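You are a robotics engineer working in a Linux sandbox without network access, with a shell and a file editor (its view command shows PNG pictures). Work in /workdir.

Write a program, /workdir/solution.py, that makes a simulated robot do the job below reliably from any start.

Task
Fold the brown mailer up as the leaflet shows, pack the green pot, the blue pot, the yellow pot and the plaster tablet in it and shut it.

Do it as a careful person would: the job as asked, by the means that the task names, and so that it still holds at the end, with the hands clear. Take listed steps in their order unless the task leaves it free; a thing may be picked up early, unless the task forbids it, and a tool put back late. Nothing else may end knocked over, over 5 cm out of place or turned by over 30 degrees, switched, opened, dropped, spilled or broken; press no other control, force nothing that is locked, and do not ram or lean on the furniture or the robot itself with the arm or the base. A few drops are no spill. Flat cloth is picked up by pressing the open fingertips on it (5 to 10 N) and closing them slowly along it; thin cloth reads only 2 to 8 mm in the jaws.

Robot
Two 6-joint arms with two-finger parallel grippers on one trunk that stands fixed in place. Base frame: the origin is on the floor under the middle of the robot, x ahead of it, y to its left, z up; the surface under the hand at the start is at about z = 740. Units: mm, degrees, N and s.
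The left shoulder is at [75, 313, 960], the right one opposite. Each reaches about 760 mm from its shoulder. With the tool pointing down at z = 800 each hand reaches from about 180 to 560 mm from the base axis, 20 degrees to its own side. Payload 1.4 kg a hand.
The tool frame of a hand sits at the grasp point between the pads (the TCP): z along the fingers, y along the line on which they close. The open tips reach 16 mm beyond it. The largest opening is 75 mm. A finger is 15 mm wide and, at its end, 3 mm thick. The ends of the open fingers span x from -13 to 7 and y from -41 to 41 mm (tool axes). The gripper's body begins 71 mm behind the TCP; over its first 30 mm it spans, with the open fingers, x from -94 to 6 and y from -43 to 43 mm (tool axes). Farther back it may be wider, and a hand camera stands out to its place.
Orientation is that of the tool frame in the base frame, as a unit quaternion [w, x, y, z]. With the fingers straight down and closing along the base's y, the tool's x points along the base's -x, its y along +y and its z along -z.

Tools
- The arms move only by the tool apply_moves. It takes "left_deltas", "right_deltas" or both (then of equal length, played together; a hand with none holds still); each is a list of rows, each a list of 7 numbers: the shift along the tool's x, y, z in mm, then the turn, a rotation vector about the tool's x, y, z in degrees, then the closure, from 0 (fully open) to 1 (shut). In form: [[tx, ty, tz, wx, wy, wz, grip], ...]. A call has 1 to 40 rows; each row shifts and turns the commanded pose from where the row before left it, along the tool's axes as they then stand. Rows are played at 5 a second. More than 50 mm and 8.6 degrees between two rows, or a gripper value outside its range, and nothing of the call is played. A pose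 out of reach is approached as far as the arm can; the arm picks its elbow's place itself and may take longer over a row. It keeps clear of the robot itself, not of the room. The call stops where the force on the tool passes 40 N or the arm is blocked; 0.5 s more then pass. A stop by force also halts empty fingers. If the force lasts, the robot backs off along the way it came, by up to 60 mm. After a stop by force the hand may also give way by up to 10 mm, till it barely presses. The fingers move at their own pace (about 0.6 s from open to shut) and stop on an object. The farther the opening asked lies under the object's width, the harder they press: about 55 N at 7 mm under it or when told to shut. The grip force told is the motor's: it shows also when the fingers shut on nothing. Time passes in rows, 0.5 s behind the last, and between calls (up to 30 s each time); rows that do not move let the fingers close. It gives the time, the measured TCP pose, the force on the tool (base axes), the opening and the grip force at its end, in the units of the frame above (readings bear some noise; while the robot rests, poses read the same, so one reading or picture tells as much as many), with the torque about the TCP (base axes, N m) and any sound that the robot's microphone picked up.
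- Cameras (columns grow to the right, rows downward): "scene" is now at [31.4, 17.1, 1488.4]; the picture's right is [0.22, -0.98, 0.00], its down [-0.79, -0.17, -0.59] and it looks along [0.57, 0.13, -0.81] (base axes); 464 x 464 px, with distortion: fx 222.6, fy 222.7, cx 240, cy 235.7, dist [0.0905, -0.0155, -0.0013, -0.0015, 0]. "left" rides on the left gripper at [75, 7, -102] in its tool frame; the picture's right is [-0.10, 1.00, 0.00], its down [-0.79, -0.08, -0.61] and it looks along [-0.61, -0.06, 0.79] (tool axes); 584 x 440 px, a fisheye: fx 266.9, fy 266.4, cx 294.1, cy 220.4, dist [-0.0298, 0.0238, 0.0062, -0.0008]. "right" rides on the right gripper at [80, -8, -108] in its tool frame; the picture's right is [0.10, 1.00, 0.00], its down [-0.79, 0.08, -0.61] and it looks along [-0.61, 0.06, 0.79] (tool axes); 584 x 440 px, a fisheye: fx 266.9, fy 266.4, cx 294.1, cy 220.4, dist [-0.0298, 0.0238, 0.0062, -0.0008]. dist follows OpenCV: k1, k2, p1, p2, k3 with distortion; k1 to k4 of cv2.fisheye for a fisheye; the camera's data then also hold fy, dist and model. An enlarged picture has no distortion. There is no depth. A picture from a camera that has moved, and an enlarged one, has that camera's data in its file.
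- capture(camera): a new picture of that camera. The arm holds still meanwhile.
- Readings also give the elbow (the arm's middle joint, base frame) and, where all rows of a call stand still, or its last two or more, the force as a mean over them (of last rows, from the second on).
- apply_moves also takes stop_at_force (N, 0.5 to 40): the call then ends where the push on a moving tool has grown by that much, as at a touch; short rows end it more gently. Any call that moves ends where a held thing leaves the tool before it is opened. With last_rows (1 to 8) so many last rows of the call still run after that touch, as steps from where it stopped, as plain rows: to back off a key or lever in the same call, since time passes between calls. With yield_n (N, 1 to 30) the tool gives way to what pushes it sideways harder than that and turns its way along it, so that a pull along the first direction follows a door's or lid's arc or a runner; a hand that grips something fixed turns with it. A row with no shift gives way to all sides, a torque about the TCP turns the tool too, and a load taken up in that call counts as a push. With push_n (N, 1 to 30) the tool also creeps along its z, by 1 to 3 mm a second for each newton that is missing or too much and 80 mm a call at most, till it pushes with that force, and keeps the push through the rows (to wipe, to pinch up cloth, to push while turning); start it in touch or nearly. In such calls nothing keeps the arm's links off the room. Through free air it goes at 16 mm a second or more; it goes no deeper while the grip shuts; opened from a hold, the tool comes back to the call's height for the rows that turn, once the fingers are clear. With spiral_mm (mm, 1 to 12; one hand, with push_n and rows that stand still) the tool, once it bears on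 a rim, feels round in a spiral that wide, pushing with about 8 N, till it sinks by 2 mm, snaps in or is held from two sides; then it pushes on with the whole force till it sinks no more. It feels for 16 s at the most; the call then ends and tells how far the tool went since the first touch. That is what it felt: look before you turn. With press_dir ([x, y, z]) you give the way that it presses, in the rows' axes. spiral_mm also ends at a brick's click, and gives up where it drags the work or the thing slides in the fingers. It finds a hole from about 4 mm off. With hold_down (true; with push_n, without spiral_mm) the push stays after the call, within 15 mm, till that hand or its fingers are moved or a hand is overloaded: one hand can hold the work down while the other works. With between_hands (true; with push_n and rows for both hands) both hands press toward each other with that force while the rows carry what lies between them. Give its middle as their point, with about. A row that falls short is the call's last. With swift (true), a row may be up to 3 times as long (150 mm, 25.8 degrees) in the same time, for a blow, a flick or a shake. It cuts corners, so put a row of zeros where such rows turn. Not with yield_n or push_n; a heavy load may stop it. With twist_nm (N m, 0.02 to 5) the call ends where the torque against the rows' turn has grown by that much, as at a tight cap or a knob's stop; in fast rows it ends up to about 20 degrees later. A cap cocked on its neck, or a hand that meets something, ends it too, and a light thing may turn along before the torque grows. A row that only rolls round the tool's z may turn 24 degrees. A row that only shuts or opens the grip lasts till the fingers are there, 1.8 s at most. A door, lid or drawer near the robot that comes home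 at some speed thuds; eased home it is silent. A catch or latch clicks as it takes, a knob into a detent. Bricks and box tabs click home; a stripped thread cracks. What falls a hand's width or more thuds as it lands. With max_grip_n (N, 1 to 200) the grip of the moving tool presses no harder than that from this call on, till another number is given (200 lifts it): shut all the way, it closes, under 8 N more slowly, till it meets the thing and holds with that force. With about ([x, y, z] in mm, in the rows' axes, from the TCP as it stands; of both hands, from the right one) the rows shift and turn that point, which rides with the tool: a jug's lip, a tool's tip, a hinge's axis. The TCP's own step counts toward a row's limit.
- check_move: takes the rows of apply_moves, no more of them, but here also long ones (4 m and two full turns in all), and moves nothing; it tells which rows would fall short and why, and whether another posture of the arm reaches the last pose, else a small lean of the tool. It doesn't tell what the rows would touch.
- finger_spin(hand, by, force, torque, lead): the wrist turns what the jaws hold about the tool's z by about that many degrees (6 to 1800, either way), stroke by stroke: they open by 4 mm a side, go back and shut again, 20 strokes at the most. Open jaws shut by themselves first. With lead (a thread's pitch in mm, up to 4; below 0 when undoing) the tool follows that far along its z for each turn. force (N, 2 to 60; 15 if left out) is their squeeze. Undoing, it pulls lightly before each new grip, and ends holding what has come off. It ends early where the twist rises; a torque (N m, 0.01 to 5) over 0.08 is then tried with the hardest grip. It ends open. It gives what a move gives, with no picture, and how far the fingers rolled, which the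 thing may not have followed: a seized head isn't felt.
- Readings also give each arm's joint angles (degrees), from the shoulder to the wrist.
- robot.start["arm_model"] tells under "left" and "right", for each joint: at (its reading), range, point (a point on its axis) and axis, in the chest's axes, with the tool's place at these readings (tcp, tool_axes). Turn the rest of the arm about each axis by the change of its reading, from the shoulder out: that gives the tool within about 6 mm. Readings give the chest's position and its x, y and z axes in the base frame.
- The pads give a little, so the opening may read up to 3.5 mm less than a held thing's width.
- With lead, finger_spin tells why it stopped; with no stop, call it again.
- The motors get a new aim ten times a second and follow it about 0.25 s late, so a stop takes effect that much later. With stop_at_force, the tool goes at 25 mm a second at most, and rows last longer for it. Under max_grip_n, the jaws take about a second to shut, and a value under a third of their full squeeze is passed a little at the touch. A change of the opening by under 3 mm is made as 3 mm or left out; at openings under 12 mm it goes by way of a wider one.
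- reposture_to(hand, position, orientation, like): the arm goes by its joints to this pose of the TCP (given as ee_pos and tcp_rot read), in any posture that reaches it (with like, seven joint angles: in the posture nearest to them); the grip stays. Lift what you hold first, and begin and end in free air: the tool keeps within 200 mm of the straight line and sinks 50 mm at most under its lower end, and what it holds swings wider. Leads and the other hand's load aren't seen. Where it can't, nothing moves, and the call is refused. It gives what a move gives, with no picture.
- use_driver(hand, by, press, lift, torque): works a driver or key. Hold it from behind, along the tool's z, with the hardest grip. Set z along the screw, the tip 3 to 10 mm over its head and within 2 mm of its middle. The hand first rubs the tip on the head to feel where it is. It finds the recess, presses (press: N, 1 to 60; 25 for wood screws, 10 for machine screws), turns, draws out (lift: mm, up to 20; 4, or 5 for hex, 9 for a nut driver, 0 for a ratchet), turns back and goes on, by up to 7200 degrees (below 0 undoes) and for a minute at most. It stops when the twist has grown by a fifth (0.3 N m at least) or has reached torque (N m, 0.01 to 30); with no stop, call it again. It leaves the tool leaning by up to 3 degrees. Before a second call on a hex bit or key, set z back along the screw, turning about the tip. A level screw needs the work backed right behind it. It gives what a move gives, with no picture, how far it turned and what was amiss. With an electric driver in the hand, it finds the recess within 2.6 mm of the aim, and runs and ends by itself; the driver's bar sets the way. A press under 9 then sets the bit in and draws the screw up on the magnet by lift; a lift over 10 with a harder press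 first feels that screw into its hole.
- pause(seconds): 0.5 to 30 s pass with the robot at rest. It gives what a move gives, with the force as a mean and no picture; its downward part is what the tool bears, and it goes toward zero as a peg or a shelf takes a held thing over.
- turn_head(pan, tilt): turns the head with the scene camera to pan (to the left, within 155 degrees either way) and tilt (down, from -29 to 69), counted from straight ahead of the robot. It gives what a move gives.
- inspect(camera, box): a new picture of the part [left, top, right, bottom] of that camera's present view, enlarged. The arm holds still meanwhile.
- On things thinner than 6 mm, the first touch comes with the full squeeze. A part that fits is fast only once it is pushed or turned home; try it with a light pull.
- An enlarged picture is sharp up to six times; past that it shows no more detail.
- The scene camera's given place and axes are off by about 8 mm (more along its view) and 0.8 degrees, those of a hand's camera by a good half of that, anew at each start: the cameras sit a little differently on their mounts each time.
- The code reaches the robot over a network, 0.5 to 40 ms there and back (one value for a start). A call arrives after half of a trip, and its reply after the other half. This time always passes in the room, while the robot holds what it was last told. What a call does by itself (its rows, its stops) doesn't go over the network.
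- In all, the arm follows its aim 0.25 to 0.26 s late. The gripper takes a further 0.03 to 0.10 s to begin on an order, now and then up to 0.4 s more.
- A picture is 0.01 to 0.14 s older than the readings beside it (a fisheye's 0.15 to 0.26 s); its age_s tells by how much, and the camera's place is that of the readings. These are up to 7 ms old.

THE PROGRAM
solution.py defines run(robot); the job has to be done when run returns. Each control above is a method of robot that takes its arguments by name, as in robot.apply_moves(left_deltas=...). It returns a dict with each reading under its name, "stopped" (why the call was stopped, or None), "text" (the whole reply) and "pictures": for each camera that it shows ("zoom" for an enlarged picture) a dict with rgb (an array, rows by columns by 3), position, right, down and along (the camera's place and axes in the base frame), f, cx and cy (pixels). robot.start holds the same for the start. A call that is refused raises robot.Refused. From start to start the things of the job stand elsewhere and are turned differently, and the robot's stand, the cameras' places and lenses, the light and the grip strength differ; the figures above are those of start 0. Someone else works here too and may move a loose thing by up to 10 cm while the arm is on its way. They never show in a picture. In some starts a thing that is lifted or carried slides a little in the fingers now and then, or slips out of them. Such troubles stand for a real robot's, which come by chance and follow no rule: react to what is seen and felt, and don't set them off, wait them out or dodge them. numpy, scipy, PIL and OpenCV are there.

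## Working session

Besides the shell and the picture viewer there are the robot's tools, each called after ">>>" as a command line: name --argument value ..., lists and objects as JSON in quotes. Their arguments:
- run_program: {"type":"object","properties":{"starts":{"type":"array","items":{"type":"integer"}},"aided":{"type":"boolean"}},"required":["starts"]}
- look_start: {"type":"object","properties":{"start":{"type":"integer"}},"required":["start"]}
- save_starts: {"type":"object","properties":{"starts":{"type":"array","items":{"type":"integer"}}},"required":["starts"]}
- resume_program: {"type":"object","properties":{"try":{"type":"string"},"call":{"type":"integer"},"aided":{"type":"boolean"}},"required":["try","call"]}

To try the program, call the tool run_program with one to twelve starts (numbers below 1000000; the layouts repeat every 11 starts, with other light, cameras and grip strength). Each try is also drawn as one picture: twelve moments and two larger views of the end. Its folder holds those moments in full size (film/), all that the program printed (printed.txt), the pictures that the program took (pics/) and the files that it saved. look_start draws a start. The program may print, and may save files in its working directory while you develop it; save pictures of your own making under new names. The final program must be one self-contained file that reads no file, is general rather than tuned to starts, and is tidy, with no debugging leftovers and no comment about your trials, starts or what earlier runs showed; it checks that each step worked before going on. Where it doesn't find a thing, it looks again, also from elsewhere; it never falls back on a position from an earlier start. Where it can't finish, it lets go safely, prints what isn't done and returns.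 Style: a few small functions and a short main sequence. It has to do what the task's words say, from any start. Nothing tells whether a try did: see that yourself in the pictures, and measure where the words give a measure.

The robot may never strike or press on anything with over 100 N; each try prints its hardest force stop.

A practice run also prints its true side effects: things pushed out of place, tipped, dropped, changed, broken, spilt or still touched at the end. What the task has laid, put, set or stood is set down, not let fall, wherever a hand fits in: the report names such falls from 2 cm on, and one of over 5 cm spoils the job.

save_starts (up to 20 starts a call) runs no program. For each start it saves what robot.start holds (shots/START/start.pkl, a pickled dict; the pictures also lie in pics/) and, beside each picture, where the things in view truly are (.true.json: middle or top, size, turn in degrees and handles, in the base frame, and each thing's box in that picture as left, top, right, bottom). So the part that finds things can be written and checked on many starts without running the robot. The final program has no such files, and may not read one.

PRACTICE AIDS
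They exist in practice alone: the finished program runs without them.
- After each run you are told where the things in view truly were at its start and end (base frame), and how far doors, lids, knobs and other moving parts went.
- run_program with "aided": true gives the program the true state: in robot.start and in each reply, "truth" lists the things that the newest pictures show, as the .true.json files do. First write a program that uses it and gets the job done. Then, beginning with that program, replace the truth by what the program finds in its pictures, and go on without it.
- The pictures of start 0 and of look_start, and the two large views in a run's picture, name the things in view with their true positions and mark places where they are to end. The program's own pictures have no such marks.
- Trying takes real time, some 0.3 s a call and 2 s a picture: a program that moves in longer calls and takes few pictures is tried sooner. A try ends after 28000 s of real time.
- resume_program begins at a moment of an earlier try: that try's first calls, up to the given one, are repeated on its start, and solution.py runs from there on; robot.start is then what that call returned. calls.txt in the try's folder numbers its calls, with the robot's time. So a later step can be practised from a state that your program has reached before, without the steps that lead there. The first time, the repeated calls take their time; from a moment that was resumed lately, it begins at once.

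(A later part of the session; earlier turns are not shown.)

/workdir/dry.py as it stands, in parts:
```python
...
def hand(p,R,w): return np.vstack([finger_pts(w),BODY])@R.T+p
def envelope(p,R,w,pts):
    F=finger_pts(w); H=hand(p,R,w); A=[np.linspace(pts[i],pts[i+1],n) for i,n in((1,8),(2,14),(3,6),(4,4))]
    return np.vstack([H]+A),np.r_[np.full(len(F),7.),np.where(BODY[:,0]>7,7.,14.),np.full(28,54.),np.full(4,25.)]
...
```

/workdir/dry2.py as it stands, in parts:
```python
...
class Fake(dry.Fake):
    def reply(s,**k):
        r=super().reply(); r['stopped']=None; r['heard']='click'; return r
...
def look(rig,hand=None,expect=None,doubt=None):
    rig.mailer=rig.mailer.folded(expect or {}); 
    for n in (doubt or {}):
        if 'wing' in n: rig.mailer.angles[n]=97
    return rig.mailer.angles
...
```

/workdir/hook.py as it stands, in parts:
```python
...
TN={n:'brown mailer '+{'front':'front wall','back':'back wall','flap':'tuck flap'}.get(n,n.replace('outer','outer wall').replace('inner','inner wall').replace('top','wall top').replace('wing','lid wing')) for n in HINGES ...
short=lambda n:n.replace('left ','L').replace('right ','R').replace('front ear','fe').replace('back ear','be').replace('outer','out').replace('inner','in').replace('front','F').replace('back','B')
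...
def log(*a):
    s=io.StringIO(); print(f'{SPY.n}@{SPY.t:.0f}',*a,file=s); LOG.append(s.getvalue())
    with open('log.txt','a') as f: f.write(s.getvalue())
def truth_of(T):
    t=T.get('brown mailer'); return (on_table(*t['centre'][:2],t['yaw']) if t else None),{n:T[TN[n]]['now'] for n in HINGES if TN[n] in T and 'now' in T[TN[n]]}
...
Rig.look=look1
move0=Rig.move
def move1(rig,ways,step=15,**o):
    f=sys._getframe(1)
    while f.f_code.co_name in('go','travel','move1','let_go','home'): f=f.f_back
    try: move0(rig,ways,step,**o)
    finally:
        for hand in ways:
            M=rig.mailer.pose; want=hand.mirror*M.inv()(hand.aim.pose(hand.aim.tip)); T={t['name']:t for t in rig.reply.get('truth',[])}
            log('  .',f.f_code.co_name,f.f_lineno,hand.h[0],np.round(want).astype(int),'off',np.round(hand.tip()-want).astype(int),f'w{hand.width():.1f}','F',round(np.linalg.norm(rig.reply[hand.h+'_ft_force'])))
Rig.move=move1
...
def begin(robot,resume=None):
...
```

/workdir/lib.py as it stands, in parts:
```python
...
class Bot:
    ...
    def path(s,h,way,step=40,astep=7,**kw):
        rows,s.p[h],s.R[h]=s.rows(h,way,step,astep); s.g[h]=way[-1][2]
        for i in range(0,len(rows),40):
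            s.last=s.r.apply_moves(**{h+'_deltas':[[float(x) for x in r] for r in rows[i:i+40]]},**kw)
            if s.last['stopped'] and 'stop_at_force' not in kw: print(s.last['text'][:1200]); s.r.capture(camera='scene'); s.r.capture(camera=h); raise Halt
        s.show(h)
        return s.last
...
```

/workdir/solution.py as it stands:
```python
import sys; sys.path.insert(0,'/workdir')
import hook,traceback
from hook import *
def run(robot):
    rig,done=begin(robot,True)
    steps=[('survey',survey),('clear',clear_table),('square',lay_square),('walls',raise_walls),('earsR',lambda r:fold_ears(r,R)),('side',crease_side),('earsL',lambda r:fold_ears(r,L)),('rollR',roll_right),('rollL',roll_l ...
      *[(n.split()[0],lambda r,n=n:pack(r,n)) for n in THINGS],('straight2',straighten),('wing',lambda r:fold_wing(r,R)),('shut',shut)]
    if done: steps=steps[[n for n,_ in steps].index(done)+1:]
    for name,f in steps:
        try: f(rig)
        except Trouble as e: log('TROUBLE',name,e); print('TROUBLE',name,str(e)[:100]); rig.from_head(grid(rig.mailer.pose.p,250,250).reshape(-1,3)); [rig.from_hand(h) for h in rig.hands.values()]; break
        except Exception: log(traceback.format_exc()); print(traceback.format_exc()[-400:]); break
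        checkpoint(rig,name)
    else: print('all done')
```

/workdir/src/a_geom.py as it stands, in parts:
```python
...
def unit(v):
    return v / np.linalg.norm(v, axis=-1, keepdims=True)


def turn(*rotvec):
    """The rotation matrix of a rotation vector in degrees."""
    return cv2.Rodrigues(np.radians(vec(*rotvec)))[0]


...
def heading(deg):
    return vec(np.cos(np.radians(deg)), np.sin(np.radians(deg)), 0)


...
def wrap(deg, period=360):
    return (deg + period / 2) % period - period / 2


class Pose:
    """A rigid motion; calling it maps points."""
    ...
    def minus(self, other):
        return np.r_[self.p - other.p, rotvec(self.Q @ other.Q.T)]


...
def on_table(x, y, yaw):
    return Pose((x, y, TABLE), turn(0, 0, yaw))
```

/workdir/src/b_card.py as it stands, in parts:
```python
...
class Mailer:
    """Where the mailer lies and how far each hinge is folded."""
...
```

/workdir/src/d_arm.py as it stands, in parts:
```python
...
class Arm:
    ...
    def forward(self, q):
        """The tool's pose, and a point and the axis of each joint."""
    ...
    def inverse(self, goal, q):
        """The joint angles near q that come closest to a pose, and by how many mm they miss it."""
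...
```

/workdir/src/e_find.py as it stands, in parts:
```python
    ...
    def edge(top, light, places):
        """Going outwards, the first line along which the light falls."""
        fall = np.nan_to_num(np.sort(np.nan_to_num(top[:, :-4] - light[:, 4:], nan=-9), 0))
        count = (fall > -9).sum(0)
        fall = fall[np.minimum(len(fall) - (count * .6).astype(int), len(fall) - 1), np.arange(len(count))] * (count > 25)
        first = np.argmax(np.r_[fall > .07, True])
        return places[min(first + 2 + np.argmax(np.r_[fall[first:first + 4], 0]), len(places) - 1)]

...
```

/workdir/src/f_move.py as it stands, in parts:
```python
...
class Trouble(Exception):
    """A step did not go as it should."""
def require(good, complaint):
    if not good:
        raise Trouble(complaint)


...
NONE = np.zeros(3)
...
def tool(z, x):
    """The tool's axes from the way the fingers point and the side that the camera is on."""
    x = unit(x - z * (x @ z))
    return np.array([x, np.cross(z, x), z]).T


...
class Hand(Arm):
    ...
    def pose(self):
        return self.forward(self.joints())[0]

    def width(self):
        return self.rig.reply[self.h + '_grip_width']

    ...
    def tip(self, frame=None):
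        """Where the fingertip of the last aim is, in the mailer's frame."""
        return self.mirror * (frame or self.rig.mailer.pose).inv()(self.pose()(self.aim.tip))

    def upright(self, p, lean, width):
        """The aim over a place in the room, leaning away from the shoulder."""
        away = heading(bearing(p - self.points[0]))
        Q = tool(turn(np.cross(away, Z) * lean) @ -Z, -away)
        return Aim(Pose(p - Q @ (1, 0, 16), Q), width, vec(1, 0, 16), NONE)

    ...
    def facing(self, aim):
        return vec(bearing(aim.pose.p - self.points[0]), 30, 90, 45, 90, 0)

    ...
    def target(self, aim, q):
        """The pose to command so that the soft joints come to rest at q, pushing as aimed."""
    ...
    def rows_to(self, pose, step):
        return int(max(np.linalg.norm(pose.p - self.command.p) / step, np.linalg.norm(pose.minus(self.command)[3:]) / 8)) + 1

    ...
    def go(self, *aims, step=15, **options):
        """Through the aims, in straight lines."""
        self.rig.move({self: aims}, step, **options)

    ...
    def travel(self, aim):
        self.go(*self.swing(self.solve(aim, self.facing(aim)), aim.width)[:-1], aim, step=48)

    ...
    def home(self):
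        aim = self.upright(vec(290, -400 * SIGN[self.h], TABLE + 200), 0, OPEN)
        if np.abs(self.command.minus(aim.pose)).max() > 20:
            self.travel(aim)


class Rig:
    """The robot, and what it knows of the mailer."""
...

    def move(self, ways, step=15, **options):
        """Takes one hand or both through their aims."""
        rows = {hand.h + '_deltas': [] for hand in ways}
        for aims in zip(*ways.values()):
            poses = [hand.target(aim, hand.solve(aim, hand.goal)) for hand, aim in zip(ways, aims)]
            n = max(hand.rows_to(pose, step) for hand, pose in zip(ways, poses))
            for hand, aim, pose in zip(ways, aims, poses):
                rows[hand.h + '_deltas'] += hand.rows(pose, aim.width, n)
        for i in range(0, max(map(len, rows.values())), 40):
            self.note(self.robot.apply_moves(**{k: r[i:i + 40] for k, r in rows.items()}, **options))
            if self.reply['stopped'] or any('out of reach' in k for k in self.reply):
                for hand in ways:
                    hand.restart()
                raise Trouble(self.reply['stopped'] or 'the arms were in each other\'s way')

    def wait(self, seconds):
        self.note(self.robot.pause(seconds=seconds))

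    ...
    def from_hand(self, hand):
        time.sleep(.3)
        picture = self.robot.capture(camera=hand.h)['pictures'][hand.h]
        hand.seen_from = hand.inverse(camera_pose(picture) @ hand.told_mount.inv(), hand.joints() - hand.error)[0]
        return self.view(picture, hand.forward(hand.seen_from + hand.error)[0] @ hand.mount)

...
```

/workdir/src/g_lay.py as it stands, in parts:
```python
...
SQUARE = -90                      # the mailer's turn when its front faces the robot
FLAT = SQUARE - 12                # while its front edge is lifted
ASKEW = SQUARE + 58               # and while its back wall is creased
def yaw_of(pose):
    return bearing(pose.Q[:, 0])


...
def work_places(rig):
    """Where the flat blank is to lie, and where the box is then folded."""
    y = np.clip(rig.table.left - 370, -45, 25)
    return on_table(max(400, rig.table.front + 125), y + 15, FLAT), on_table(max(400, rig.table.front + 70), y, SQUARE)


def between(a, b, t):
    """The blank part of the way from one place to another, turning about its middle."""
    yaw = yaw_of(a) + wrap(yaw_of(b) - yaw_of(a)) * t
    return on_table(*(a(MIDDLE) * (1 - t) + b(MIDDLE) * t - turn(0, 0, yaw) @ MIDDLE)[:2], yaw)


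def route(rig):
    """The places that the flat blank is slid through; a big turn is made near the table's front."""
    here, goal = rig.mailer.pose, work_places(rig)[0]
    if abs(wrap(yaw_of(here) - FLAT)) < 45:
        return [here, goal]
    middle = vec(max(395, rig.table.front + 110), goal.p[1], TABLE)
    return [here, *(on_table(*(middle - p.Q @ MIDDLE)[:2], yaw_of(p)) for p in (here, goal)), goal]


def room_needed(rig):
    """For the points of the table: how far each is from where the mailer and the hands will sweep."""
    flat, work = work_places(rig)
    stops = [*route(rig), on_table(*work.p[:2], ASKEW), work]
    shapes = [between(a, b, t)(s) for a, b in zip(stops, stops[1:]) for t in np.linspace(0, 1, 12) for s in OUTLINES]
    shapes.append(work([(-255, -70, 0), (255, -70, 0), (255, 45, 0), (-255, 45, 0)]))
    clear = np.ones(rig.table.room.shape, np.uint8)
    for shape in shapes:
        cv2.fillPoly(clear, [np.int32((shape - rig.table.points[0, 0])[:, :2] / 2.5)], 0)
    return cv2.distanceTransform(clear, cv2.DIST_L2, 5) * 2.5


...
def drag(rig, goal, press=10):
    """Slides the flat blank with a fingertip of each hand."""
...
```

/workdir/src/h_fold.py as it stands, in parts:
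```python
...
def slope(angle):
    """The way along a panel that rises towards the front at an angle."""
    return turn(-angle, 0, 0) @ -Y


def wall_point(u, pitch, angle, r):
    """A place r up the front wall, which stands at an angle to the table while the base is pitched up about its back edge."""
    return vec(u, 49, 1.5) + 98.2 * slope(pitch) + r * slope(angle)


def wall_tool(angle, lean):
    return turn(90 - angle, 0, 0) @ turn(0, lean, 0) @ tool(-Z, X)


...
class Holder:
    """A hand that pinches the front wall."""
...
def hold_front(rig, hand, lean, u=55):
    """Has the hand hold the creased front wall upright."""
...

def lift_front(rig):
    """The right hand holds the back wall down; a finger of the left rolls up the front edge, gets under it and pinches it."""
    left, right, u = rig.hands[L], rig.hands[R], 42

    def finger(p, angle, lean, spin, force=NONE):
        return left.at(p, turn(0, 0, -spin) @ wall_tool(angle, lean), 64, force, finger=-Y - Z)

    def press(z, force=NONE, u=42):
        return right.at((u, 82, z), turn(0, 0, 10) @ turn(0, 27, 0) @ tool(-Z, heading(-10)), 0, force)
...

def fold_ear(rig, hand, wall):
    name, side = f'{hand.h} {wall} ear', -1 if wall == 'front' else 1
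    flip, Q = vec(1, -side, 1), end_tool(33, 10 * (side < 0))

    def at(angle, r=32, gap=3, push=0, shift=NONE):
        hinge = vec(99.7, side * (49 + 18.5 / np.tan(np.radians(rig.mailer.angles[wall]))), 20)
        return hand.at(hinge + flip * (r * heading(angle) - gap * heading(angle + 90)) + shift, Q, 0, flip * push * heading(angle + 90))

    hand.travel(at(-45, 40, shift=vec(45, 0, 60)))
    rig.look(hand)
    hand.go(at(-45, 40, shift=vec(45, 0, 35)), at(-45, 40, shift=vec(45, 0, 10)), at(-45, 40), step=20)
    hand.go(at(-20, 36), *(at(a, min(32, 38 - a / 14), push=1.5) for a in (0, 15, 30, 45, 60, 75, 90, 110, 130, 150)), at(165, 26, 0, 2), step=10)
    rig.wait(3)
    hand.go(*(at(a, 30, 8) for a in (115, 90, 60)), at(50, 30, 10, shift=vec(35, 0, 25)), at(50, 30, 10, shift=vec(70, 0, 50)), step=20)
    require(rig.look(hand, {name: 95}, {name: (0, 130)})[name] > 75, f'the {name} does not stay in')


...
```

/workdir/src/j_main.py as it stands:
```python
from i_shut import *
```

View /workdir/runs/070_start1/film.png

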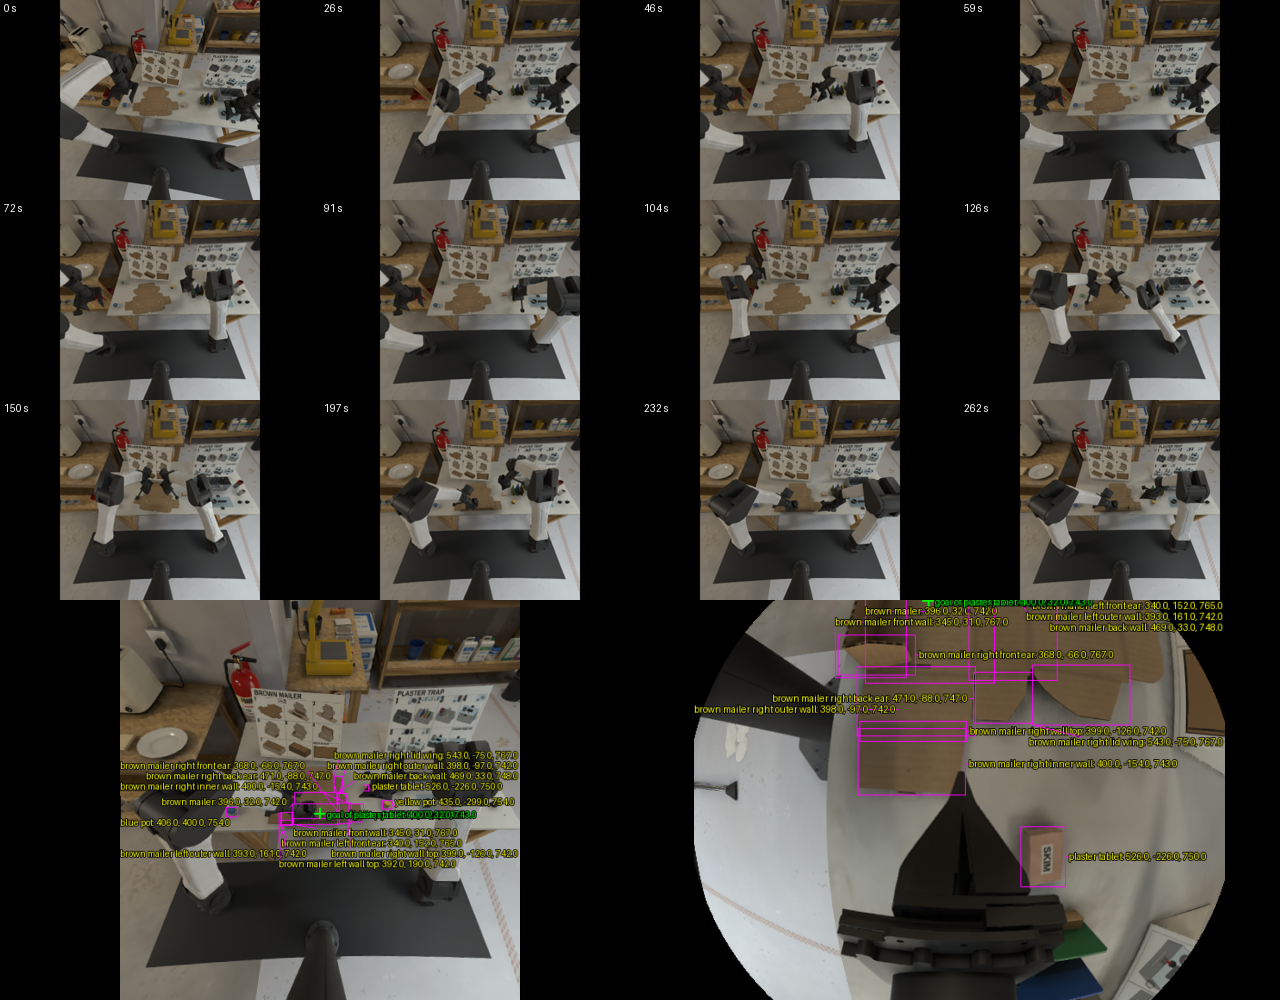

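```bash
cd /workdir; sed -n 9,41p steps.py; grep -n "def wallpt" -A2 dev.py;  grep -l "pitch" runs/*/printed.txt | head; ls runs/070_start1/film; grep "drag\|look" runs/070_start3/log.txt | tail -22 | cut -c1-120
```

```text
def drag(b,M0,M1,turn,N=14):
    "one stroke from frame M0 to M1 (turn = yaw change)"
    b.setM(BASE); c0,c1=M0(0,45,0),M1(0,45,0); n=int(max(np.linalg.norm(c1-c0)/12,abs(turn)/5))+2; ways={}
    for h in (L,R):
        pts=[(c0+(c1-c0)*t+90*np.array(spin(-SG[h]*90+turn*(t-.5))))*[1,1,0]+[0,0,3] for t in np.linspace(0,1,n)]
        ways[h]=[(p,radial(h,p,lo=15),1,.3*N*unit(pts[min(i+1,n-1)]-pts[max(i-1,0)])+[0,0,-N]) for i,p in enumerate(pts)]
        b.G(h,pts[0]+[0,0,60],ways[h][0][1],1)
    at=lambda i,zs,F=(0,0,0):{h:[(w[i][0]+[0,0,z],w[i][1],1,F) for z in zs] for h,w in ways.items()}
    b.W2(at(0,[40,22,12,8,4,0])); b.W2(at(0,[0],(0,0,-N/2))); b.W2(at(0,[0],(0,0,-N))); b.W2(ways); b.W2(at(-1,[0],(0,0,-N/2))); b.W2(at(-1,[5,30,60]))
def lift(b,U=-40,lean=30,T=50):
    WT=lambda tt,ln,yaw:rv([0,0,yaw])@walltool(L,tt,ln)
    Q=WT(76,-8,15); b.side[L]=-np.sign(Q[2,1]); b.G(L,(U,-112,50),Q,.15); H=(35,82)
    RH=tool(sph(22,165),spin(-25)); b.G(R,(*H,70),RH,1); b.W(R,[((*H,12),)]); b.W(R,[((*H,2),)],step=4); b.W(R,[((*H,2),None,None,(0,-2,-22))],step=25); b.see(L)
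    b.W(L,[((U,-110,8),)]); b.W(L,[((U,-110,0),None,None,(0,0,-3))],step=4); z0=b.tip(L)[2]
    b.W(L,[((U,-100,z0),None,None,(0,0,-3)),((U,-100,z0),None,None,(0,6,-3))],step=8); dv=b.tip(L)[1]+100; print('z0',z0,'dv',dv,b.box())
    for seg in ([(0,76,-8,15,51,6),(2,76,-8,15,51,6),(4,76,0,15,51,6)],[(5,76,15,15,51,6),(5,76,30,15,51,6)],[(6,66,30,5,51,6),(8,56,30,0,51,6)],[(14,52,30,0,51,6),(20,50,30,0,50,6)],[(28,50,30,0,46,5),(36,T,lean,0,36,3),(44,T,lean,0,26,1),(T,T,lean,0,20,0)]):
        b.W(L,[(wallpt(U,t,t,r)-1.5*n_(t)+(0,dv*(t<40),z0*(t<40)),WT(tt,ln,yaw),None,-f*e(t)+(.5+t/60)*n_(t)) for t,tt,ln,yaw,r,f in seg],step=8)
        print(b.sb(L,'front','back','lid'))
        if seg[0][0]==14: b.W(R,[((*H,2),None,None,(0,-3,-14))],step=25)
    b.see(L)
    b.W(L,[(wallpt(U,T,T,20),None,g,1.5*n_(T)) for g in(.35,.55,.75,.9,1,1)]); b.side[L]=0
    print('pinch',b.sb(L,'front','back','lid'),b.last['left_grip_width'])
    b.W(R,[((*H,5),),((60,90,60),),((220,60,120),)],step=30)
def held(h,x,y,az,beta,theta,F=(0,0,0),U=-40,r=20,lean=30,dz=0):
    Q=rv([0,0,az-90]); return np.array([x,y,dz])+Q@wallpt(U,beta,theta,r),Q@walltool(h,theta,lean),1,Q@np.array(F,float)
def pitch(b):
    b.setM(BASE); S=lambda m='':print(m,b.sb(L,'front','back','lid'))
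    b.W(L,[held(L,406-22*t,27-52*t,-2+60*t,50+10*t,50+15*t,dz=8) for t in np.linspace(0,1,7)])
    b.W(L,[held(L,400-.53*d,-.85*d,58,t,t,(0,1.5,-4)) for t,d in zip(range(70,141,10),(30,30,25,15,5,0,0,0))]+[held(L,400,0,58,156,156,(0,0,-10))]); b.last=b.r.pause(seconds=5); b.show(L); S('top')
    b.W(L,[held(L,400,0,58,t,t,dz=z) for t,z in((135,5),(120,15),(105,20),(90,20),(75,20))],step=20); S('back'); b.W(L,[held(L,400,0,58-58*t,70-50*t,75+15*t,dz=12) for t in np.linspace(0,1,8)]+[held(L,400,0,0,8,90,dz=5)],step=20)
    b.W(L,[held(L,400,0,0,0,85,(0,0,-8))],step=8); S('down')
from model import at
def grip(b,h):
92:def wallpt(u,beta,theta,r): return np.array([u,49,1.5])+98.2*e(beta)+r*e(theta)
93-def walltool(h,theta,lean): return rv([90-theta,0,0])@rv([0,SG[h]*lean,0])@tool([0,0,-1],[SG[h],0,0])
94-DRY=False
runs/028_start0/printed.txt
runs/030_start0/printed.txt
runs/034_start0/printed.txt
runs/035_start0/printed.txt
runs/037_start0/printed.txt
runs/038_start0/printed.txt
runs/044_start0/printed.txt
runs/045_start0/printed.txt
00_0s.png
01_26s.png
02_46s.png
03_59s.png
04_72s.png
05_91s.png
06_104s.png
07_126s.png
08_150s.png
09_197s.png
10_232s.png
11_262s.png
122@191   . drag 231 l [  4 -45   3] off [0 0 1] w0.0 F 14
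122@191   . drag 231 r [  4 135   3] off [ 2 -4  1] w0.0 F 15
123@193   . drag 232 l [-38 -30   3] off [0 3 1] w0.0 F 11
123@193   . drag 232 r [ 47 149   3] off [ 0 -4  1] w0.0 F 13
124@195   . drag 233 l [-38 -30  58] off [1 0 0] w0.0 F 6
124@195   . drag 233 r [ 47 149  58] off [ 2  0 -1] w0.0 F 5
125@195 look lay_square - q0.98 [ 428   88 -178] err [ 0.   1.  -0.2] 
126@196   . drag 230 l [ 50 -30  58] off [0 1 0] w0.0 F 8
127@197   . drag 230 r [ 49 120  58] off [ 3 -1 -3] w0.0 F 6
128@200   . drag 231 l [ 49 -30   3] off [0 1 1] w0.0 F 15
128@200   . drag 231 r [ 49 120   3] off [ 4 -2  1] w0.0 F 14
129@203   . drag 232 l [-53 -32   3] off [14  2  1] w0.0 F 12
129@203   . drag 232 r [-33 126   3] off [33  0  0] w0.0 F 20
130@205   . drag 233 l [-53 -32  58] off [2 0 0] w0.0 F 3
130@205   . drag 233 r [-33 126  58] off [ 2 -2 -3] w0.0 F 5
132@205 look lay_square - q0.97* [ 432   93 -160] err [-0.1  0.3  0. ] 
133@207   . drag 230 l [ 68 -14  58] off [ 2  1 -1] w0.0 F 7
134@208   . drag 230 r [ 68 104  58] off [ 1 -2 -4] w0.0 F 11
135@210   . drag 231 l [ 68 -14   3] off [2 1 1] w0.0 F 15
135@210   . drag 231 r [ 68 104   3] off [ 1 -4  1] w0.0 F 14
136@213   . drag 232 l [-46 -44   3] off [37  8  4] w0.0 F 2
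136@213   . drag 232 r [ 16 134   3] off [27 -9  4] w0.0 F 6
```

```bash
cd /workdir; cp solution.py main_dev.py
cat > x_lift.py <<'EOF'
import sys; sys.path.insert(0,'/workdir')
import hook,traceback
from hook import *
Rig.move=hook.move0
def ang(rig):
    T={t['name']:t for t in rig.reply.get('truth',[])}; return [T.get(TN[n],{}).get('now',-9) for n in('front','back')]
def attempt(rig,tilt=76,push=6,lean0=-8,spin=15,ff=1,down=3,up=.5,step=8,pitches=(0,1,2,3,4)):
    left,right,u=rig.hands[L],rig.hands[R],42
    def finger(p,angle,lean,spin,force=NONE): return left.at(p,turn(0,0,-spin)@wall_tool(angle,lean),64,force,finger=-Y-Z)
    left.go(finger((u,-118,25),tilt,lean0,spin)); rig.look(left)
    left.go(*(finger((u,-111,z),tilt,lean0,spin,f*-Z) for z,f in((10,0),(6,0),(2,0),(-1,down))))
    z=left.tip()[2]
    left.go(finger((u,-100,z),tilt,lean0,spin,(0,0,-down)),finger((u,-100,z),tilt,lean0,spin,(0,push,-down)),step=8)
    touch=vec(0,left.tip()[1]+100,z); out=[]
    F.FRICTION=FRICTION*ff
    for p in pitches:
        P=wall_point(u,p,p,51)-1.5*slope(p+90)+touch
        left.go(finger(P,tilt,lean0,spin,-push*slope(p)+(up+p/60)*slope(p+90)),step=step); t=left.tip()-touch; out.append(f'[{t[1]+100:.1f} {t[2]:.1f} {ang(rig)[0]:.1f}/{ang(rig)[1]:.1f}]')
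        if t[1]>-90: break
    log('try',tilt,push,lean0,spin,ff,up,touch[1:],*out); rig.from_hand(left); F.FRICTION=FRICTION
    left.go(finger(left.tip(),tilt,lean0,spin),finger(left.tip()+(0,-15,12),tilt,lean0,spin),finger((u,-125,28),tilt,lean0,spin))
def run(robot):
    rig,done=begin(robot,True); hook.SAVE=False
    left,right=rig.hands[L],rig.hands[R]
    def press(z,force=NONE,u=42): return right.at((u,82,z),turn(0,0,10)@turn(0,27,0)@tool(-Z,heading(-10)),0,force)
    rig.look(); left.travel(left.at((42,-112,55),turn(0,0,-15)@wall_tool(76,-8),64,finger=-Y-Z)); right.travel(press(70)); right.go(press(12),press(7),press(3),press(3,(0,-2,-22)),step=25)
    for k in [{},dict(ff=0),dict(push=9),dict(tilt=82),dict(tilt=70),dict(spin=0,lean0=0),dict(lean0=-14),dict(push=3.5)]:
        try: attempt(rig,**k)
        except Trouble as e: log('TROUBLE',e)
EOF
cp x_lift.py solution.py
```

```text
(no output)
```

>>> resume_program --try "070_start0" --call 65 --aided true

```text
start 0: the program ran to its end; ended at 158 s after 49 calls; force stops 0; side effects: post box front is still touched; post box back is still touched; picture: runs/071_start0/film.png
truly, at the start (base frame, mm): brown mailer middle [416.0, 61.0, 741.0], turned -94.0 degrees; green pot middle [593.0, 257.0, 754.0], turned 108.0 degrees; brown mailer inside top [420.0, 60.0, 743.0], turned -94.0 degrees; blue pot middle [528.0, 335.0, 754.0], turned 101.0 degrees; yellow pot middle [586.0, -125.0, 754.0], turned 15.0 degrees; plaster tablet middle [559.0, -211.0, 750.0], turned -95.0 degrees; tall blue weir middle [500.0, -400.0, 784.0], turned -90.0 degrees; middle yellow weir middle [500.0, -440.0, 779.0], turned -90.0 degrees; trap lid middle [388.0, -595.0, 753.0], turned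 -90.0 degrees; low green weir middle [500.0, -360.0, 774.0], turned -90.0 degrees; trap tank middle [570.0, -609.0, 792.0], turned -90.0 degrees; brown mailer left inner wall middle [428.0, 246.0, 741.0], turned to 0.0 degrees (shut 90.0, open 0.0); brown mailer right inner wall middle [404.0, -125.0, 741.0], turned to 0.0 degrees (shut 90.0, open 0.0); brown mailer left wall top middle [426.0, 218.0, 741.0], turned to 0.0 degrees (shut 90.0, open 0.0); plate middle [680.0, 690.0, 831.0], turned 90.0 degrees; brown mailer left front ear middle [351.0, 186.0, 741.0], turned to -0.0 degrees (shut 90.0, open 0.0)
truly, at the end (base frame, mm): brown mailer middle [411.0, 48.0, 742.0], turned -98.0 degrees; green pot middle [593.0, 257.0, 754.0], turned 108.0 degrees; brown mailer inside top [415.0, 47.0, 743.0], turned -98.0 degrees; plaster tablet middle [559.0, -211.0, 750.0], turned -95.0 degrees; brown mailer front wall middle [337.0, 58.0, 743.0], turned to 1.0 degrees (shut 90.0, open 0.0); brown mailer back wall middle [485.0, 38.0, 741.0], turned to 0.3 degrees (shut 90.0, open 0.0); brown mailer right back ear middle [467.0, -82.0, 742.0], turned to 0.3 degrees (shut 90.0, open 0.0); brown mailer lid middle [557.0, 28.0, 742.0], turned to 0.1 degrees (shut 90.0, open 0.0); brown mailer left front ear middle [355.0, 177.0, 743.0], turned to 0.0 degrees (shut 90.0, open 0.0); brown mailer right lid wing middle [543.0, -81.0, 742.0], turned to 0.3 degrees (shut 90.0, open 0.0); brown mailer right outer wall middle [394.0, -80.0, 742.0], turned to 0.8 degrees (shut 90.0, open 0.0); brown mailer left outer wall middle [428.0, 176.0, 742.0], turned to 0.3 degrees (shut 90.0, open 0.0); brown mailer right wall top middle [390.0, -109.0, 742.0], turned to -0.0 degrees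 (shut 90.0, open 0.0); brown mailer left wall top middle [432.0, 204.0, 742.0], turned to -0.0 degrees (shut 90.0, open 0.0); brown mailer tuck flap middle [626.0, 19.0, 742.0], turned to -0.0 degrees (shut 90.0, open 0.0); brown mailer right front ear middle [322.0, -62.0, 743.0], turned to 0.0 degrees (shut 90.0, open 0.0)
truly, parts that move: brown mailer left inner wall turns from 90 (shut) to 0 (open) degrees: 0 at the start, 0 to 0 on the way, -0 at the end; brown mailer right inner wall turns from 90 (shut) to 0 (open) degrees: 0 at the start, 0 to 0 on the way, -0 at the end; brown mailer left wall top turns from 90 (shut) to 0 (open) degrees: 0 at the start, 0 to 0 on the way, -0 at the end; brown mailer left front ear turns from 90 (shut) to 0 (open) degrees: -0 at the start, -0 to -0 on the way, 0 at the end; brown mailer left outer wall turns from 90 (shut) to 0 (open) degrees: -0 at the start, -0 to 0.3 on the way, 0.3 at the end; brown mailer left back ear turns from 90 (shut) to 0 (open) degrees: 0 at the start, 0 to 0.1 on the way, 0.1 at the end; brown mailer left lid wing turns from 90 (shut) to 0 (open) degrees: 0 at the start, 0 to 0 on the way, 0 at the end; brown mailer back wall turns from 90 (shut) to 0 (open) degrees: -0 at the start, -0 to 6.5 on the way, 0.3 at the end
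```

```bash
cd /workdir; cat runs/071*/log.txt | cut -c1-220
```

```text
65@107 resumed /workdir/runs/070_start0/state_square.pkl
66@107 look run - q0.98 [406  46 -98] err [ 0.4 -0.2 -0.6] 
72@116 look attempt l q0.88 [406  44 -98] err [-0.  -2.1 -0.7] 
79@125 try 76 6 -8 15 1 0.5 [0.9 1.9] [0.4 1.2 0.2/0.1] [0.4 1.9 0.2/0.1] [0.2 3.7 0.2/0.8] [0.3 6.0 0.2/1.6] [1.0 8.1 0.2/2.4]
84@128 look attempt l q0.96 [407  46 -98] err [ 1.6  0.  -0.6] 
91@136 try 76 6 -8 15 0 0.5 [-0.3  1.1] [0.4 1.7 0.2/0.7] [0.4 1.7 0.2/0.7] [0.4 1.7 0.2/0.7] [0.1 1.8 0.2/0.7] [0.3 3.6 0.2/1.4]
96@139 look attempt l q0.96 [408  46 -98] err [0.7 0.1 0.3] 
98@144   ! left hand out of reach, approached as far as the arm can row 10 (row 10: the arm would meet the other arm; short by 7.0 mm and 2.0 degrees)
98@144 TROUBLE the arms were in each other's way
101@145 look attempt l q0.80 [410  46 -98] err [3.5 0.4 0. ] B1/6
102@146   ! left hand out of reach, approached as far as the arm can row 2 (row 2: the arm would meet the other arm; short by 12.0 mm and 0.0 degrees)
102@146 TROUBLE the arms were in each other's way
105@147 look attempt l q0.71 [411  44 -97] err [ 4.6 -2.   0.7] F5/2 B1/6
107@151   ! left hand out of reach, approached as far as the arm can row 6 (row 6: the arm would meet the other arm; short by 4.0 mm and 1.0 degrees)
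107@151 TROUBLE the arms were in each other's way
110@152 look attempt l q0.77 [410  46 -98] err [2.6 0.  0.3] F6/1 B2
112@156   ! left hand out of reach, approached as far as the arm can row 8 (row 8: the arm would meet the other arm; short by 7.0 mm and 1.0 degrees)
112@156 TROUBLE the arms were in each other's way
113@157   ! left hand out of reach, approached as far as the arm can row 1 (row 1: the arm would meet the other arm; short by 10.0 mm and 7.0 degrees)
113@157 TROUBLE the arms were in each other's way
114@158   ! left hand out of reach, approached as far as the arm can row 1 (row 1: the arm would meet the other arm; short by 12.0 mm and 6.0 degrees)
114@158 TROUBLE the arms were in each other's way
```

```bash
cd /workdir; cat > t13.py <<'EOF'
from dry2 import *
from scipy.spatial.distance import cdist
f=Fake(0); rig=Rig(f); left,right=rig.hands[L],rig.hands[R]
P=np.array(dry.PART)
def cloud(hand,aim):
    q,miss=hand.inverse(aim.pose,hand.facing(aim)); hand.goal=q; hand.sense=np.zeros(6)
    c=hand.target(aim,q); qc=hand.inverse(c,q)[0]; pose,pts,_=hand.forward(qc)
    return dry.envelope(pose.p,pose.Q,aim.width,pts),qc
def gaps(a,b):
    ((A,ra),q1),((B,rb),q2)=cloud(left,a),cloud(right,b); D=cdist(A,B)-ra[:,None]-rb
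    return sorted((round(D[P==i][:,P==j].min()),str(i),str(j)) for i in set(P) for j in set(P))[:4],round(np.abs(q2[:,None]-right.limits).min())
def press(N=22,u=42,v=82,az=10,lean=27,cam=-10,fv=-2): return right.at((u,v,3),turn(0,0,az)@turn(0,lean,0)@tool(-Z,heading(cam)),0,(0,fv,-N))
def finger(p,angle,lean,spin,force=NONE): return left.at(p,turn(0,0,-spin)@wall_tool(angle,lean),64,force,finger=-Y-Z)
if __name__=='__main__':
  rig.mailer=Mailer(on_table(407,46,-98))
  for push in(6,9): print(push,gaps(finger((42,-100,2),76,-8,15,(0,push,-3)),press()))
  for kw in(dict(N=16),dict(v=92),dict(v=92,az=30),dict(v=92,az=30,lean=22),dict(v=92,u=55),dict(v=92,cam=-60),dict(v=92,cam=-100,lean=22),dict(v=92,cam=30),dict(v=92,N=16,az=25,lean=30)):
    print(kw,gaps(finger((42,-100,2),76,-8,15,(0,6,-3)),press(**kw)))
EOF
python3 t13.py
```

```text
6 ([(-10, 'fin', 'body'), (-8, 'body', 'body'), (2, 'w1', 'fore'), (16, 'fin', 'w1')], 41)
9 ([(-15, 'body', 'body'), (-11, 'fin', 'body'), (-6, 'w1', 'fore'), (0, 'fin', 'w1')], 41)
{'N': 16} ([(-16, 'fin', 'body'), (-5, 'body', 'body'), (7, 'w1', 'fore'), (19, 'fin', 'fin')], 42)
{'v': 92} ([(-5, 'fin', 'body'), (2, 'body', 'body'), (6, 'w1', 'fore'), (25, 'fin', 'w1')], 39)
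{'v': 92, 'az': 30} ([(-2, 'fin', 'body'), (7, 'body', 'body'), (7, 'w1', 'fore'), (36, 'fin', 'fin')], 23)
{'v': 92, 'az': 30, 'lean': 22} ([(-9, 'fin', 'body'), (-5, 'w1', 'fore'), (2, 'body', 'body'), (24, 'w2', 'fore')], 22)
{'v': 92, 'u': 55} ([(2, 'fin', 'body'), (5, 'body', 'body'), (15, 'w1', 'fore'), (31, 'fin', 'w1')], 40)
{'v': 92, 'cam': -60} ([(29, 'w1', 'fore'), (44, 'fin', 'body'), (45, 'body', 'body'), (56, 'body', 'fore')], 35)
{'v': 92, 'cam': -100, 'lean': 22} ([(7, 'body', 'cam'), (16, 'fin', 'cam'), (38, 'w1', 'fore'), (49, 'fin', 'body')], 32)
{'v': 92, 'cam': 30} ([(-4, 'w1', 'fore'), (-3, 'body', 'body'), (-1, 'fin', 'body'), (4, 'fin', 'w1')], 31)
{'v': 92, 'N': 16, 'az': 25, 'lean': 30} ([(-6, 'fin', 'body'), (4, 'body', 'body'), (19, 'w1', 'fore'), (20, 'fin', 'fin')], 29)
```

```bash
cd /workdir; python3 - <<'EOF'
s=open('src/f_move.py').read()
s=s.replace('''    def move(self, ways, step=15, **options):
        """Takes one hand or both through their aims."""''','''    def move(self, ways, step=15, slow=1, **options):
        """Takes one hand or both through their aims, by so many mm a row at most and so many rows an aim at least."""''')
s=s.replace("n = max(hand.rows_to(pose, step) for hand, pose in zip(ways, poses))","n = max(slow, *(hand.rows_to(pose, step) for hand, pose in zip(ways, poses)))")
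open('src/f_move.py','w').write(s)
s=open('src/h_fold.py').read()
a=s.index('def lift_front(rig):'); b=s.index('def fold_ear(')
s=s[:a]+'''def get_under(rig, u, push):
    """A fingertip of the left hand pushes on the front edge, lifts it by friction and rolls under it. Tells whether it did."""
    hand = rig.hands[L]

    def finger(p, angle=76, lean=-8, spin=15, force=NONE):
        return hand.at(p, turn(0, 0, -spin) @ wall_tool(angle, lean), 64, force, finger=-Y - Z)

    hand.travel(finger((u, -116, 45)))
    rig.look(hand)
    hand.go(*(finger((u, -111, z), force=f * -Z) for z, f in ((10, 0), (6, 0), (2, 0), (-1, 3))))
    z = hand.tip()[2]
    hand.go(finger((u, -100, z), force=(0, 0, -3)), finger((u, -100, z), force=(0, push, -3)), step=8)
    touch = vec(0, hand.tip()[1] + 100, z)
    for stops in (((0,), (1,), (2,), (3,), (4, 76, 0)), ((5, 76, 15), (5, 76, 30)), ((6, 66, 30, 5), (8, 56, 30, 0), (11, 52, 30, 0))):
        if hand.tip()[1] < -86:
            hand.go(*(finger(wall_point(u, a, a, 51) - 1.5 * slope(a + 90) + touch, *how, force=(.5 + a / 60) * slope(a + 90) - push * slope(a))
                      for a, *how in stops), step=4, slow=3)
    if hand.tip()[1] < -78:
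        return True
    hand.go(hand.aim._replace(force=NONE, pose=Pose(25 * Z) @ hand.aim.pose))
    return False


def lift_front(rig):
    """The right hand holds the back wall down while the left one gets under the front edge and pinches it."""
    left, right, u = rig.hands[L], rig.hands[R], 42

    def press(z, force=0, spin=-55, u=42):
        return right.at((u, 88, z), turn(0, 0, 10) @ turn(0, 25, 0) @ tool(-Z, heading(spin)), 0, (0, 0, -force))

    right.travel(press(70))
    right.go(press(12), press(7), press(3), press(3, 22), step=25)
    pinched = any(get_under(rig, u, push) for push in (6, 7.5, 5))
    if pinched:
        right.go(press(3, 16, -25), step=25)
        left.go(*(left.at(wall_point(u, a, a, r) - 1.5 * slope(a + 90), wall_tool(50, 30), w, (.5 + a / 60) * slope(a + 90) - push * slope(a), -Y - Z)
                  for a, r, w, push in ((15, 51, 64, 6), (20, 50, 58, 6), (28, 46, 50, 5), (36, 36, 42, 3), (44, 26, 34, 1), (50, 20, 30, 0))), step=8)
        left.go(*(left.at(wall_point(u, 50, 50, 20), wall_tool(50, 30), w, 1.5 * slope(140)) for w in (19, 7, 0, 0)))
        pinched = 1 < left.width() < 5
    right.go(press(5, 0, -25), press(60, 0, -25, 60), press(120, 0, -25, 220), step=30)
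    right.home()
    require(pinched, 'the front edge did not come up')
    rig.holder = Holder(left, 30)
    rig.holder.u, rig.holder.r, rig.holder.shift = u, 20, NONE


def crease_back(rig, pitch):
    """The holder lifts the blank, lowers it on to its far end and turns the base over on to the back wall; then sets it down."""
    holder, work = rig.holder, work_places(rig)[1]
    start, bent = holder.frame, rig.mailer.angles['front'] * .5

    def at(frame, pitch, angle, rise=0, press=0, back=0):
        return holder.at(pitch, angle, press, frame @ Pose((0, -back, rise)))

    def turned(t):
        return on_table(*work.p[:2], SQUARE + (ASKEW - SQUARE) * t)

    askew = turned(1)
    way = [at(between(start, askew @ Pose((0, -25, 0)), t), pitch + (85 - pitch) * t, 55 + (30 + bent) * t, 8 + 120 * t) for t in np.linspace(0, 1, 8)]
    way += [at(askew, 85 + 15 * t, 85 + 15 * t + bent, 128 * (1 - t), 0, 25 * (1 - t)) for t in np.linspace(.2, 1, 5)]
    holder.hand.go(*way, step=20)
    holder.hand.go(*(at(askew, a, min(a + bent, 156), 0, 6) for a in range(100, 141, 10)), at(askew, 156, 156, press=10))
    rig.wait(5)
    way = [at(askew, a, a, rise) for a, rise in ((135, 5), (120, 15), (105, 20), (90, 20), (75, 20))]
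    way += [at(turned(1 - t), 70 - 50 * t, 75 + 15 * t, 12) for t in np.linspace(0, 1, 8)]
    holder.hand.go(*way, at(work, 8, 90, 5), step=20)
    holder.frame = work
    holder.go((0, 85, 8), step=8)
    rig.mailer = Mailer(work, rig.mailer.angles)
    rig.look(expect={'front': 85, 'back': 75}, doubt={'back': (0, 100)})
    rig.holder = Holder(holder.hand, holder.lean)


def raise_walls(rig):
    """Leaflet 2: the front and back walls."""
    angles = rig.look()
    if angles['front'] < 20:
        rig.holder = None
        lay_square(rig)
        lift_front(rig)
        crease_back(rig, 50)
    if rig.mailer.angles['back'] < 66:
        hold_front(rig, rig.hands[L], 30, 40)
        crease_back(rig, 0)
    require(rig.mailer.angles['back'] > 62, 'the back wall does not stay up')


'''+s[b:]
open('src/h_fold.py','w').write(s)

s=open('src/g_lay.py').read()
a=s.index('def between('); b=s.index('def room_needed(')
s=s[:a]+'''def between(a, b, t):
    """The blank part of the way from one place to another, turning about its middle."""
    yaw = yaw_of(a) + wrap(yaw_of(b) - yaw_of(a)) * t
    return on_table(*(a(MIDDLE) * (1 - t) + b(MIDDLE) * t - turn(0, 0, yaw) @ MIDDLE)[:2], yaw)


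def route(rig):
    """The places that the flat blank is slid through. A big turn is made near the table's front, with no panel quite over its edge."""
    here, goal = rig.mailer.pose, work_places(rig)[0]
    spin, stops = wrap(FLAT - yaw_of(here)), [here]
    for yaw in FLAT - np.sign(spin) * np.arange(30, abs(spin) - 12, 30)[::-1]:
        near = min(max(P @ turn(0, 0, yaw + d)[0] for P in outline - MIDDLE) for outline in OUTLINES for d in (-15, 0, 15))
        stops.append(on_table(*((max(395, rig.table.front + 15 - near), goal.p[1], 0) - turn(0, 0, yaw) @ MIDDLE)[:2], yaw))
    return stops + [goal]


'''+s[b:]
a=s.index('def drag(')
s=s[:a]+'''def drag(rig, goal, press=9):
    """Slides the flat blank with a fingertip of each hand; the tips go farther, since they slip."""
    here = rig.mailer.pose
    spin, shift = wrap(yaw_of(goal) - yaw_of(here)) * 1.5, (goal(MIDDLE) - here(MIDDLE)) * 1.3
    n = int(max(np.linalg.norm(shift) / 14, abs(spin) / 6)) + 2
    tracks = {hand: np.array([here(MIDDLE) + shift * (t - .1) + 80 * heading(-90 * SIGN[h] + spin * (t - .5)) + 3 * Z for t in np.linspace(0, 1, n)])
              for h, hand in rig.hands.items()}

    def aims(*stops):
        return {hand: [hand.upright(P[i] + z * Z, max(15, *map(hand.lean_to_reach, P)), 0)
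                       ._replace(force=down * (pull * unit(np.gradient(P, axis=0)[i] + 1e-6) - Z)) for i, z, down, pull in stops]
                for hand, P in tracks.items()}

    for hand, (aim,) in aims((0, 55, 0, 0)).items():
        hand.travel(aim)
    rig.move(aims(*[(0, z, 0, 0) for z in (35, 18, 10, 5, 0)], *[(0, 0, press * k, 0) for k in (.5, 1, 1)]), 25)
    rig.move(aims(*[(i, 0, press, .5) for i in range(n)]), 25)
    rig.move(aims((-1, 0, press, 0), (-1, 0, press / 2, 0), (-1, 8, 0, 0), (-1, 55, 0, 0)), 25)
    rig.mailer = Mailer(goal, rig.mailer.angles)


def lay_square(rig):
    """Brings the flat blank in front of the robot, with its lid at the far side."""
    for _ in range(20):
        rig.look()
        here, *stops = route(rig)
        off = here.minus(stops[-1])
        if abs(off[0]) < 12 and abs(off[1]) < 22 and abs(off[5]) < 5:
            return
        drag(rig, between(here, stops[0], min(1, 75 / np.linalg.norm(stops[0](MIDDLE) - here(MIDDLE)))))
    raise Trouble('the mailer does not slide')
'''
open('src/g_lay.py','w').write(s)
s=open('hook.py').read()
s=s.replace("def move1(rig,ways,step=15,**o):","def move1(rig,ways,step=15,slow=1,**o):").replace("move0(rig,ways,step,**o)","move0(rig,ways,step,slow,**o)")
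s=s.replace("'F',round(np.linalg.norm(rig.reply[hand.h+'_ft_force'])))","'F',round(np.linalg.norm(rig.reply[hand.h+'_ft_force'])),changes(rig))")
s=s.replace("move0=Rig.move","""SEEN={}
def changes(rig):
    ta=truth_of({t['name']:t for t in rig.reply.get('truth',[])})[1]; out=[]
    for n,a in ta.items():
        if abs(a-SEEN.get(n,0))>1.9: out.append(f'{short(n)}{a:.0f}'); SEEN[n]=a
    return ' '.join(out)
move0=Rig.move""")
open('hook.py','w').write(s)
EOF
cp main_dev.py solution.py; (python3 dry2.py 435 -45 0 0 0 back > d1.txt &  python3 dry2.py 400 25 10 10 4 back >d2.txt; wait); cat d1.txt d2.txt
```

```text
cmd 435.0 -45.0 [0.0, 0.0, 0.0] calls 20 time 53
phys 435.0 -45.0 [0.0, 0.0, 0.0] calls 20 time 49
cmd 400.0 25.0 [10.0, 10.0, 4.0] calls 20 time 55
phys 400.0 25.0 [10.0, 10.0, 4.0] calls 20 time 51
```

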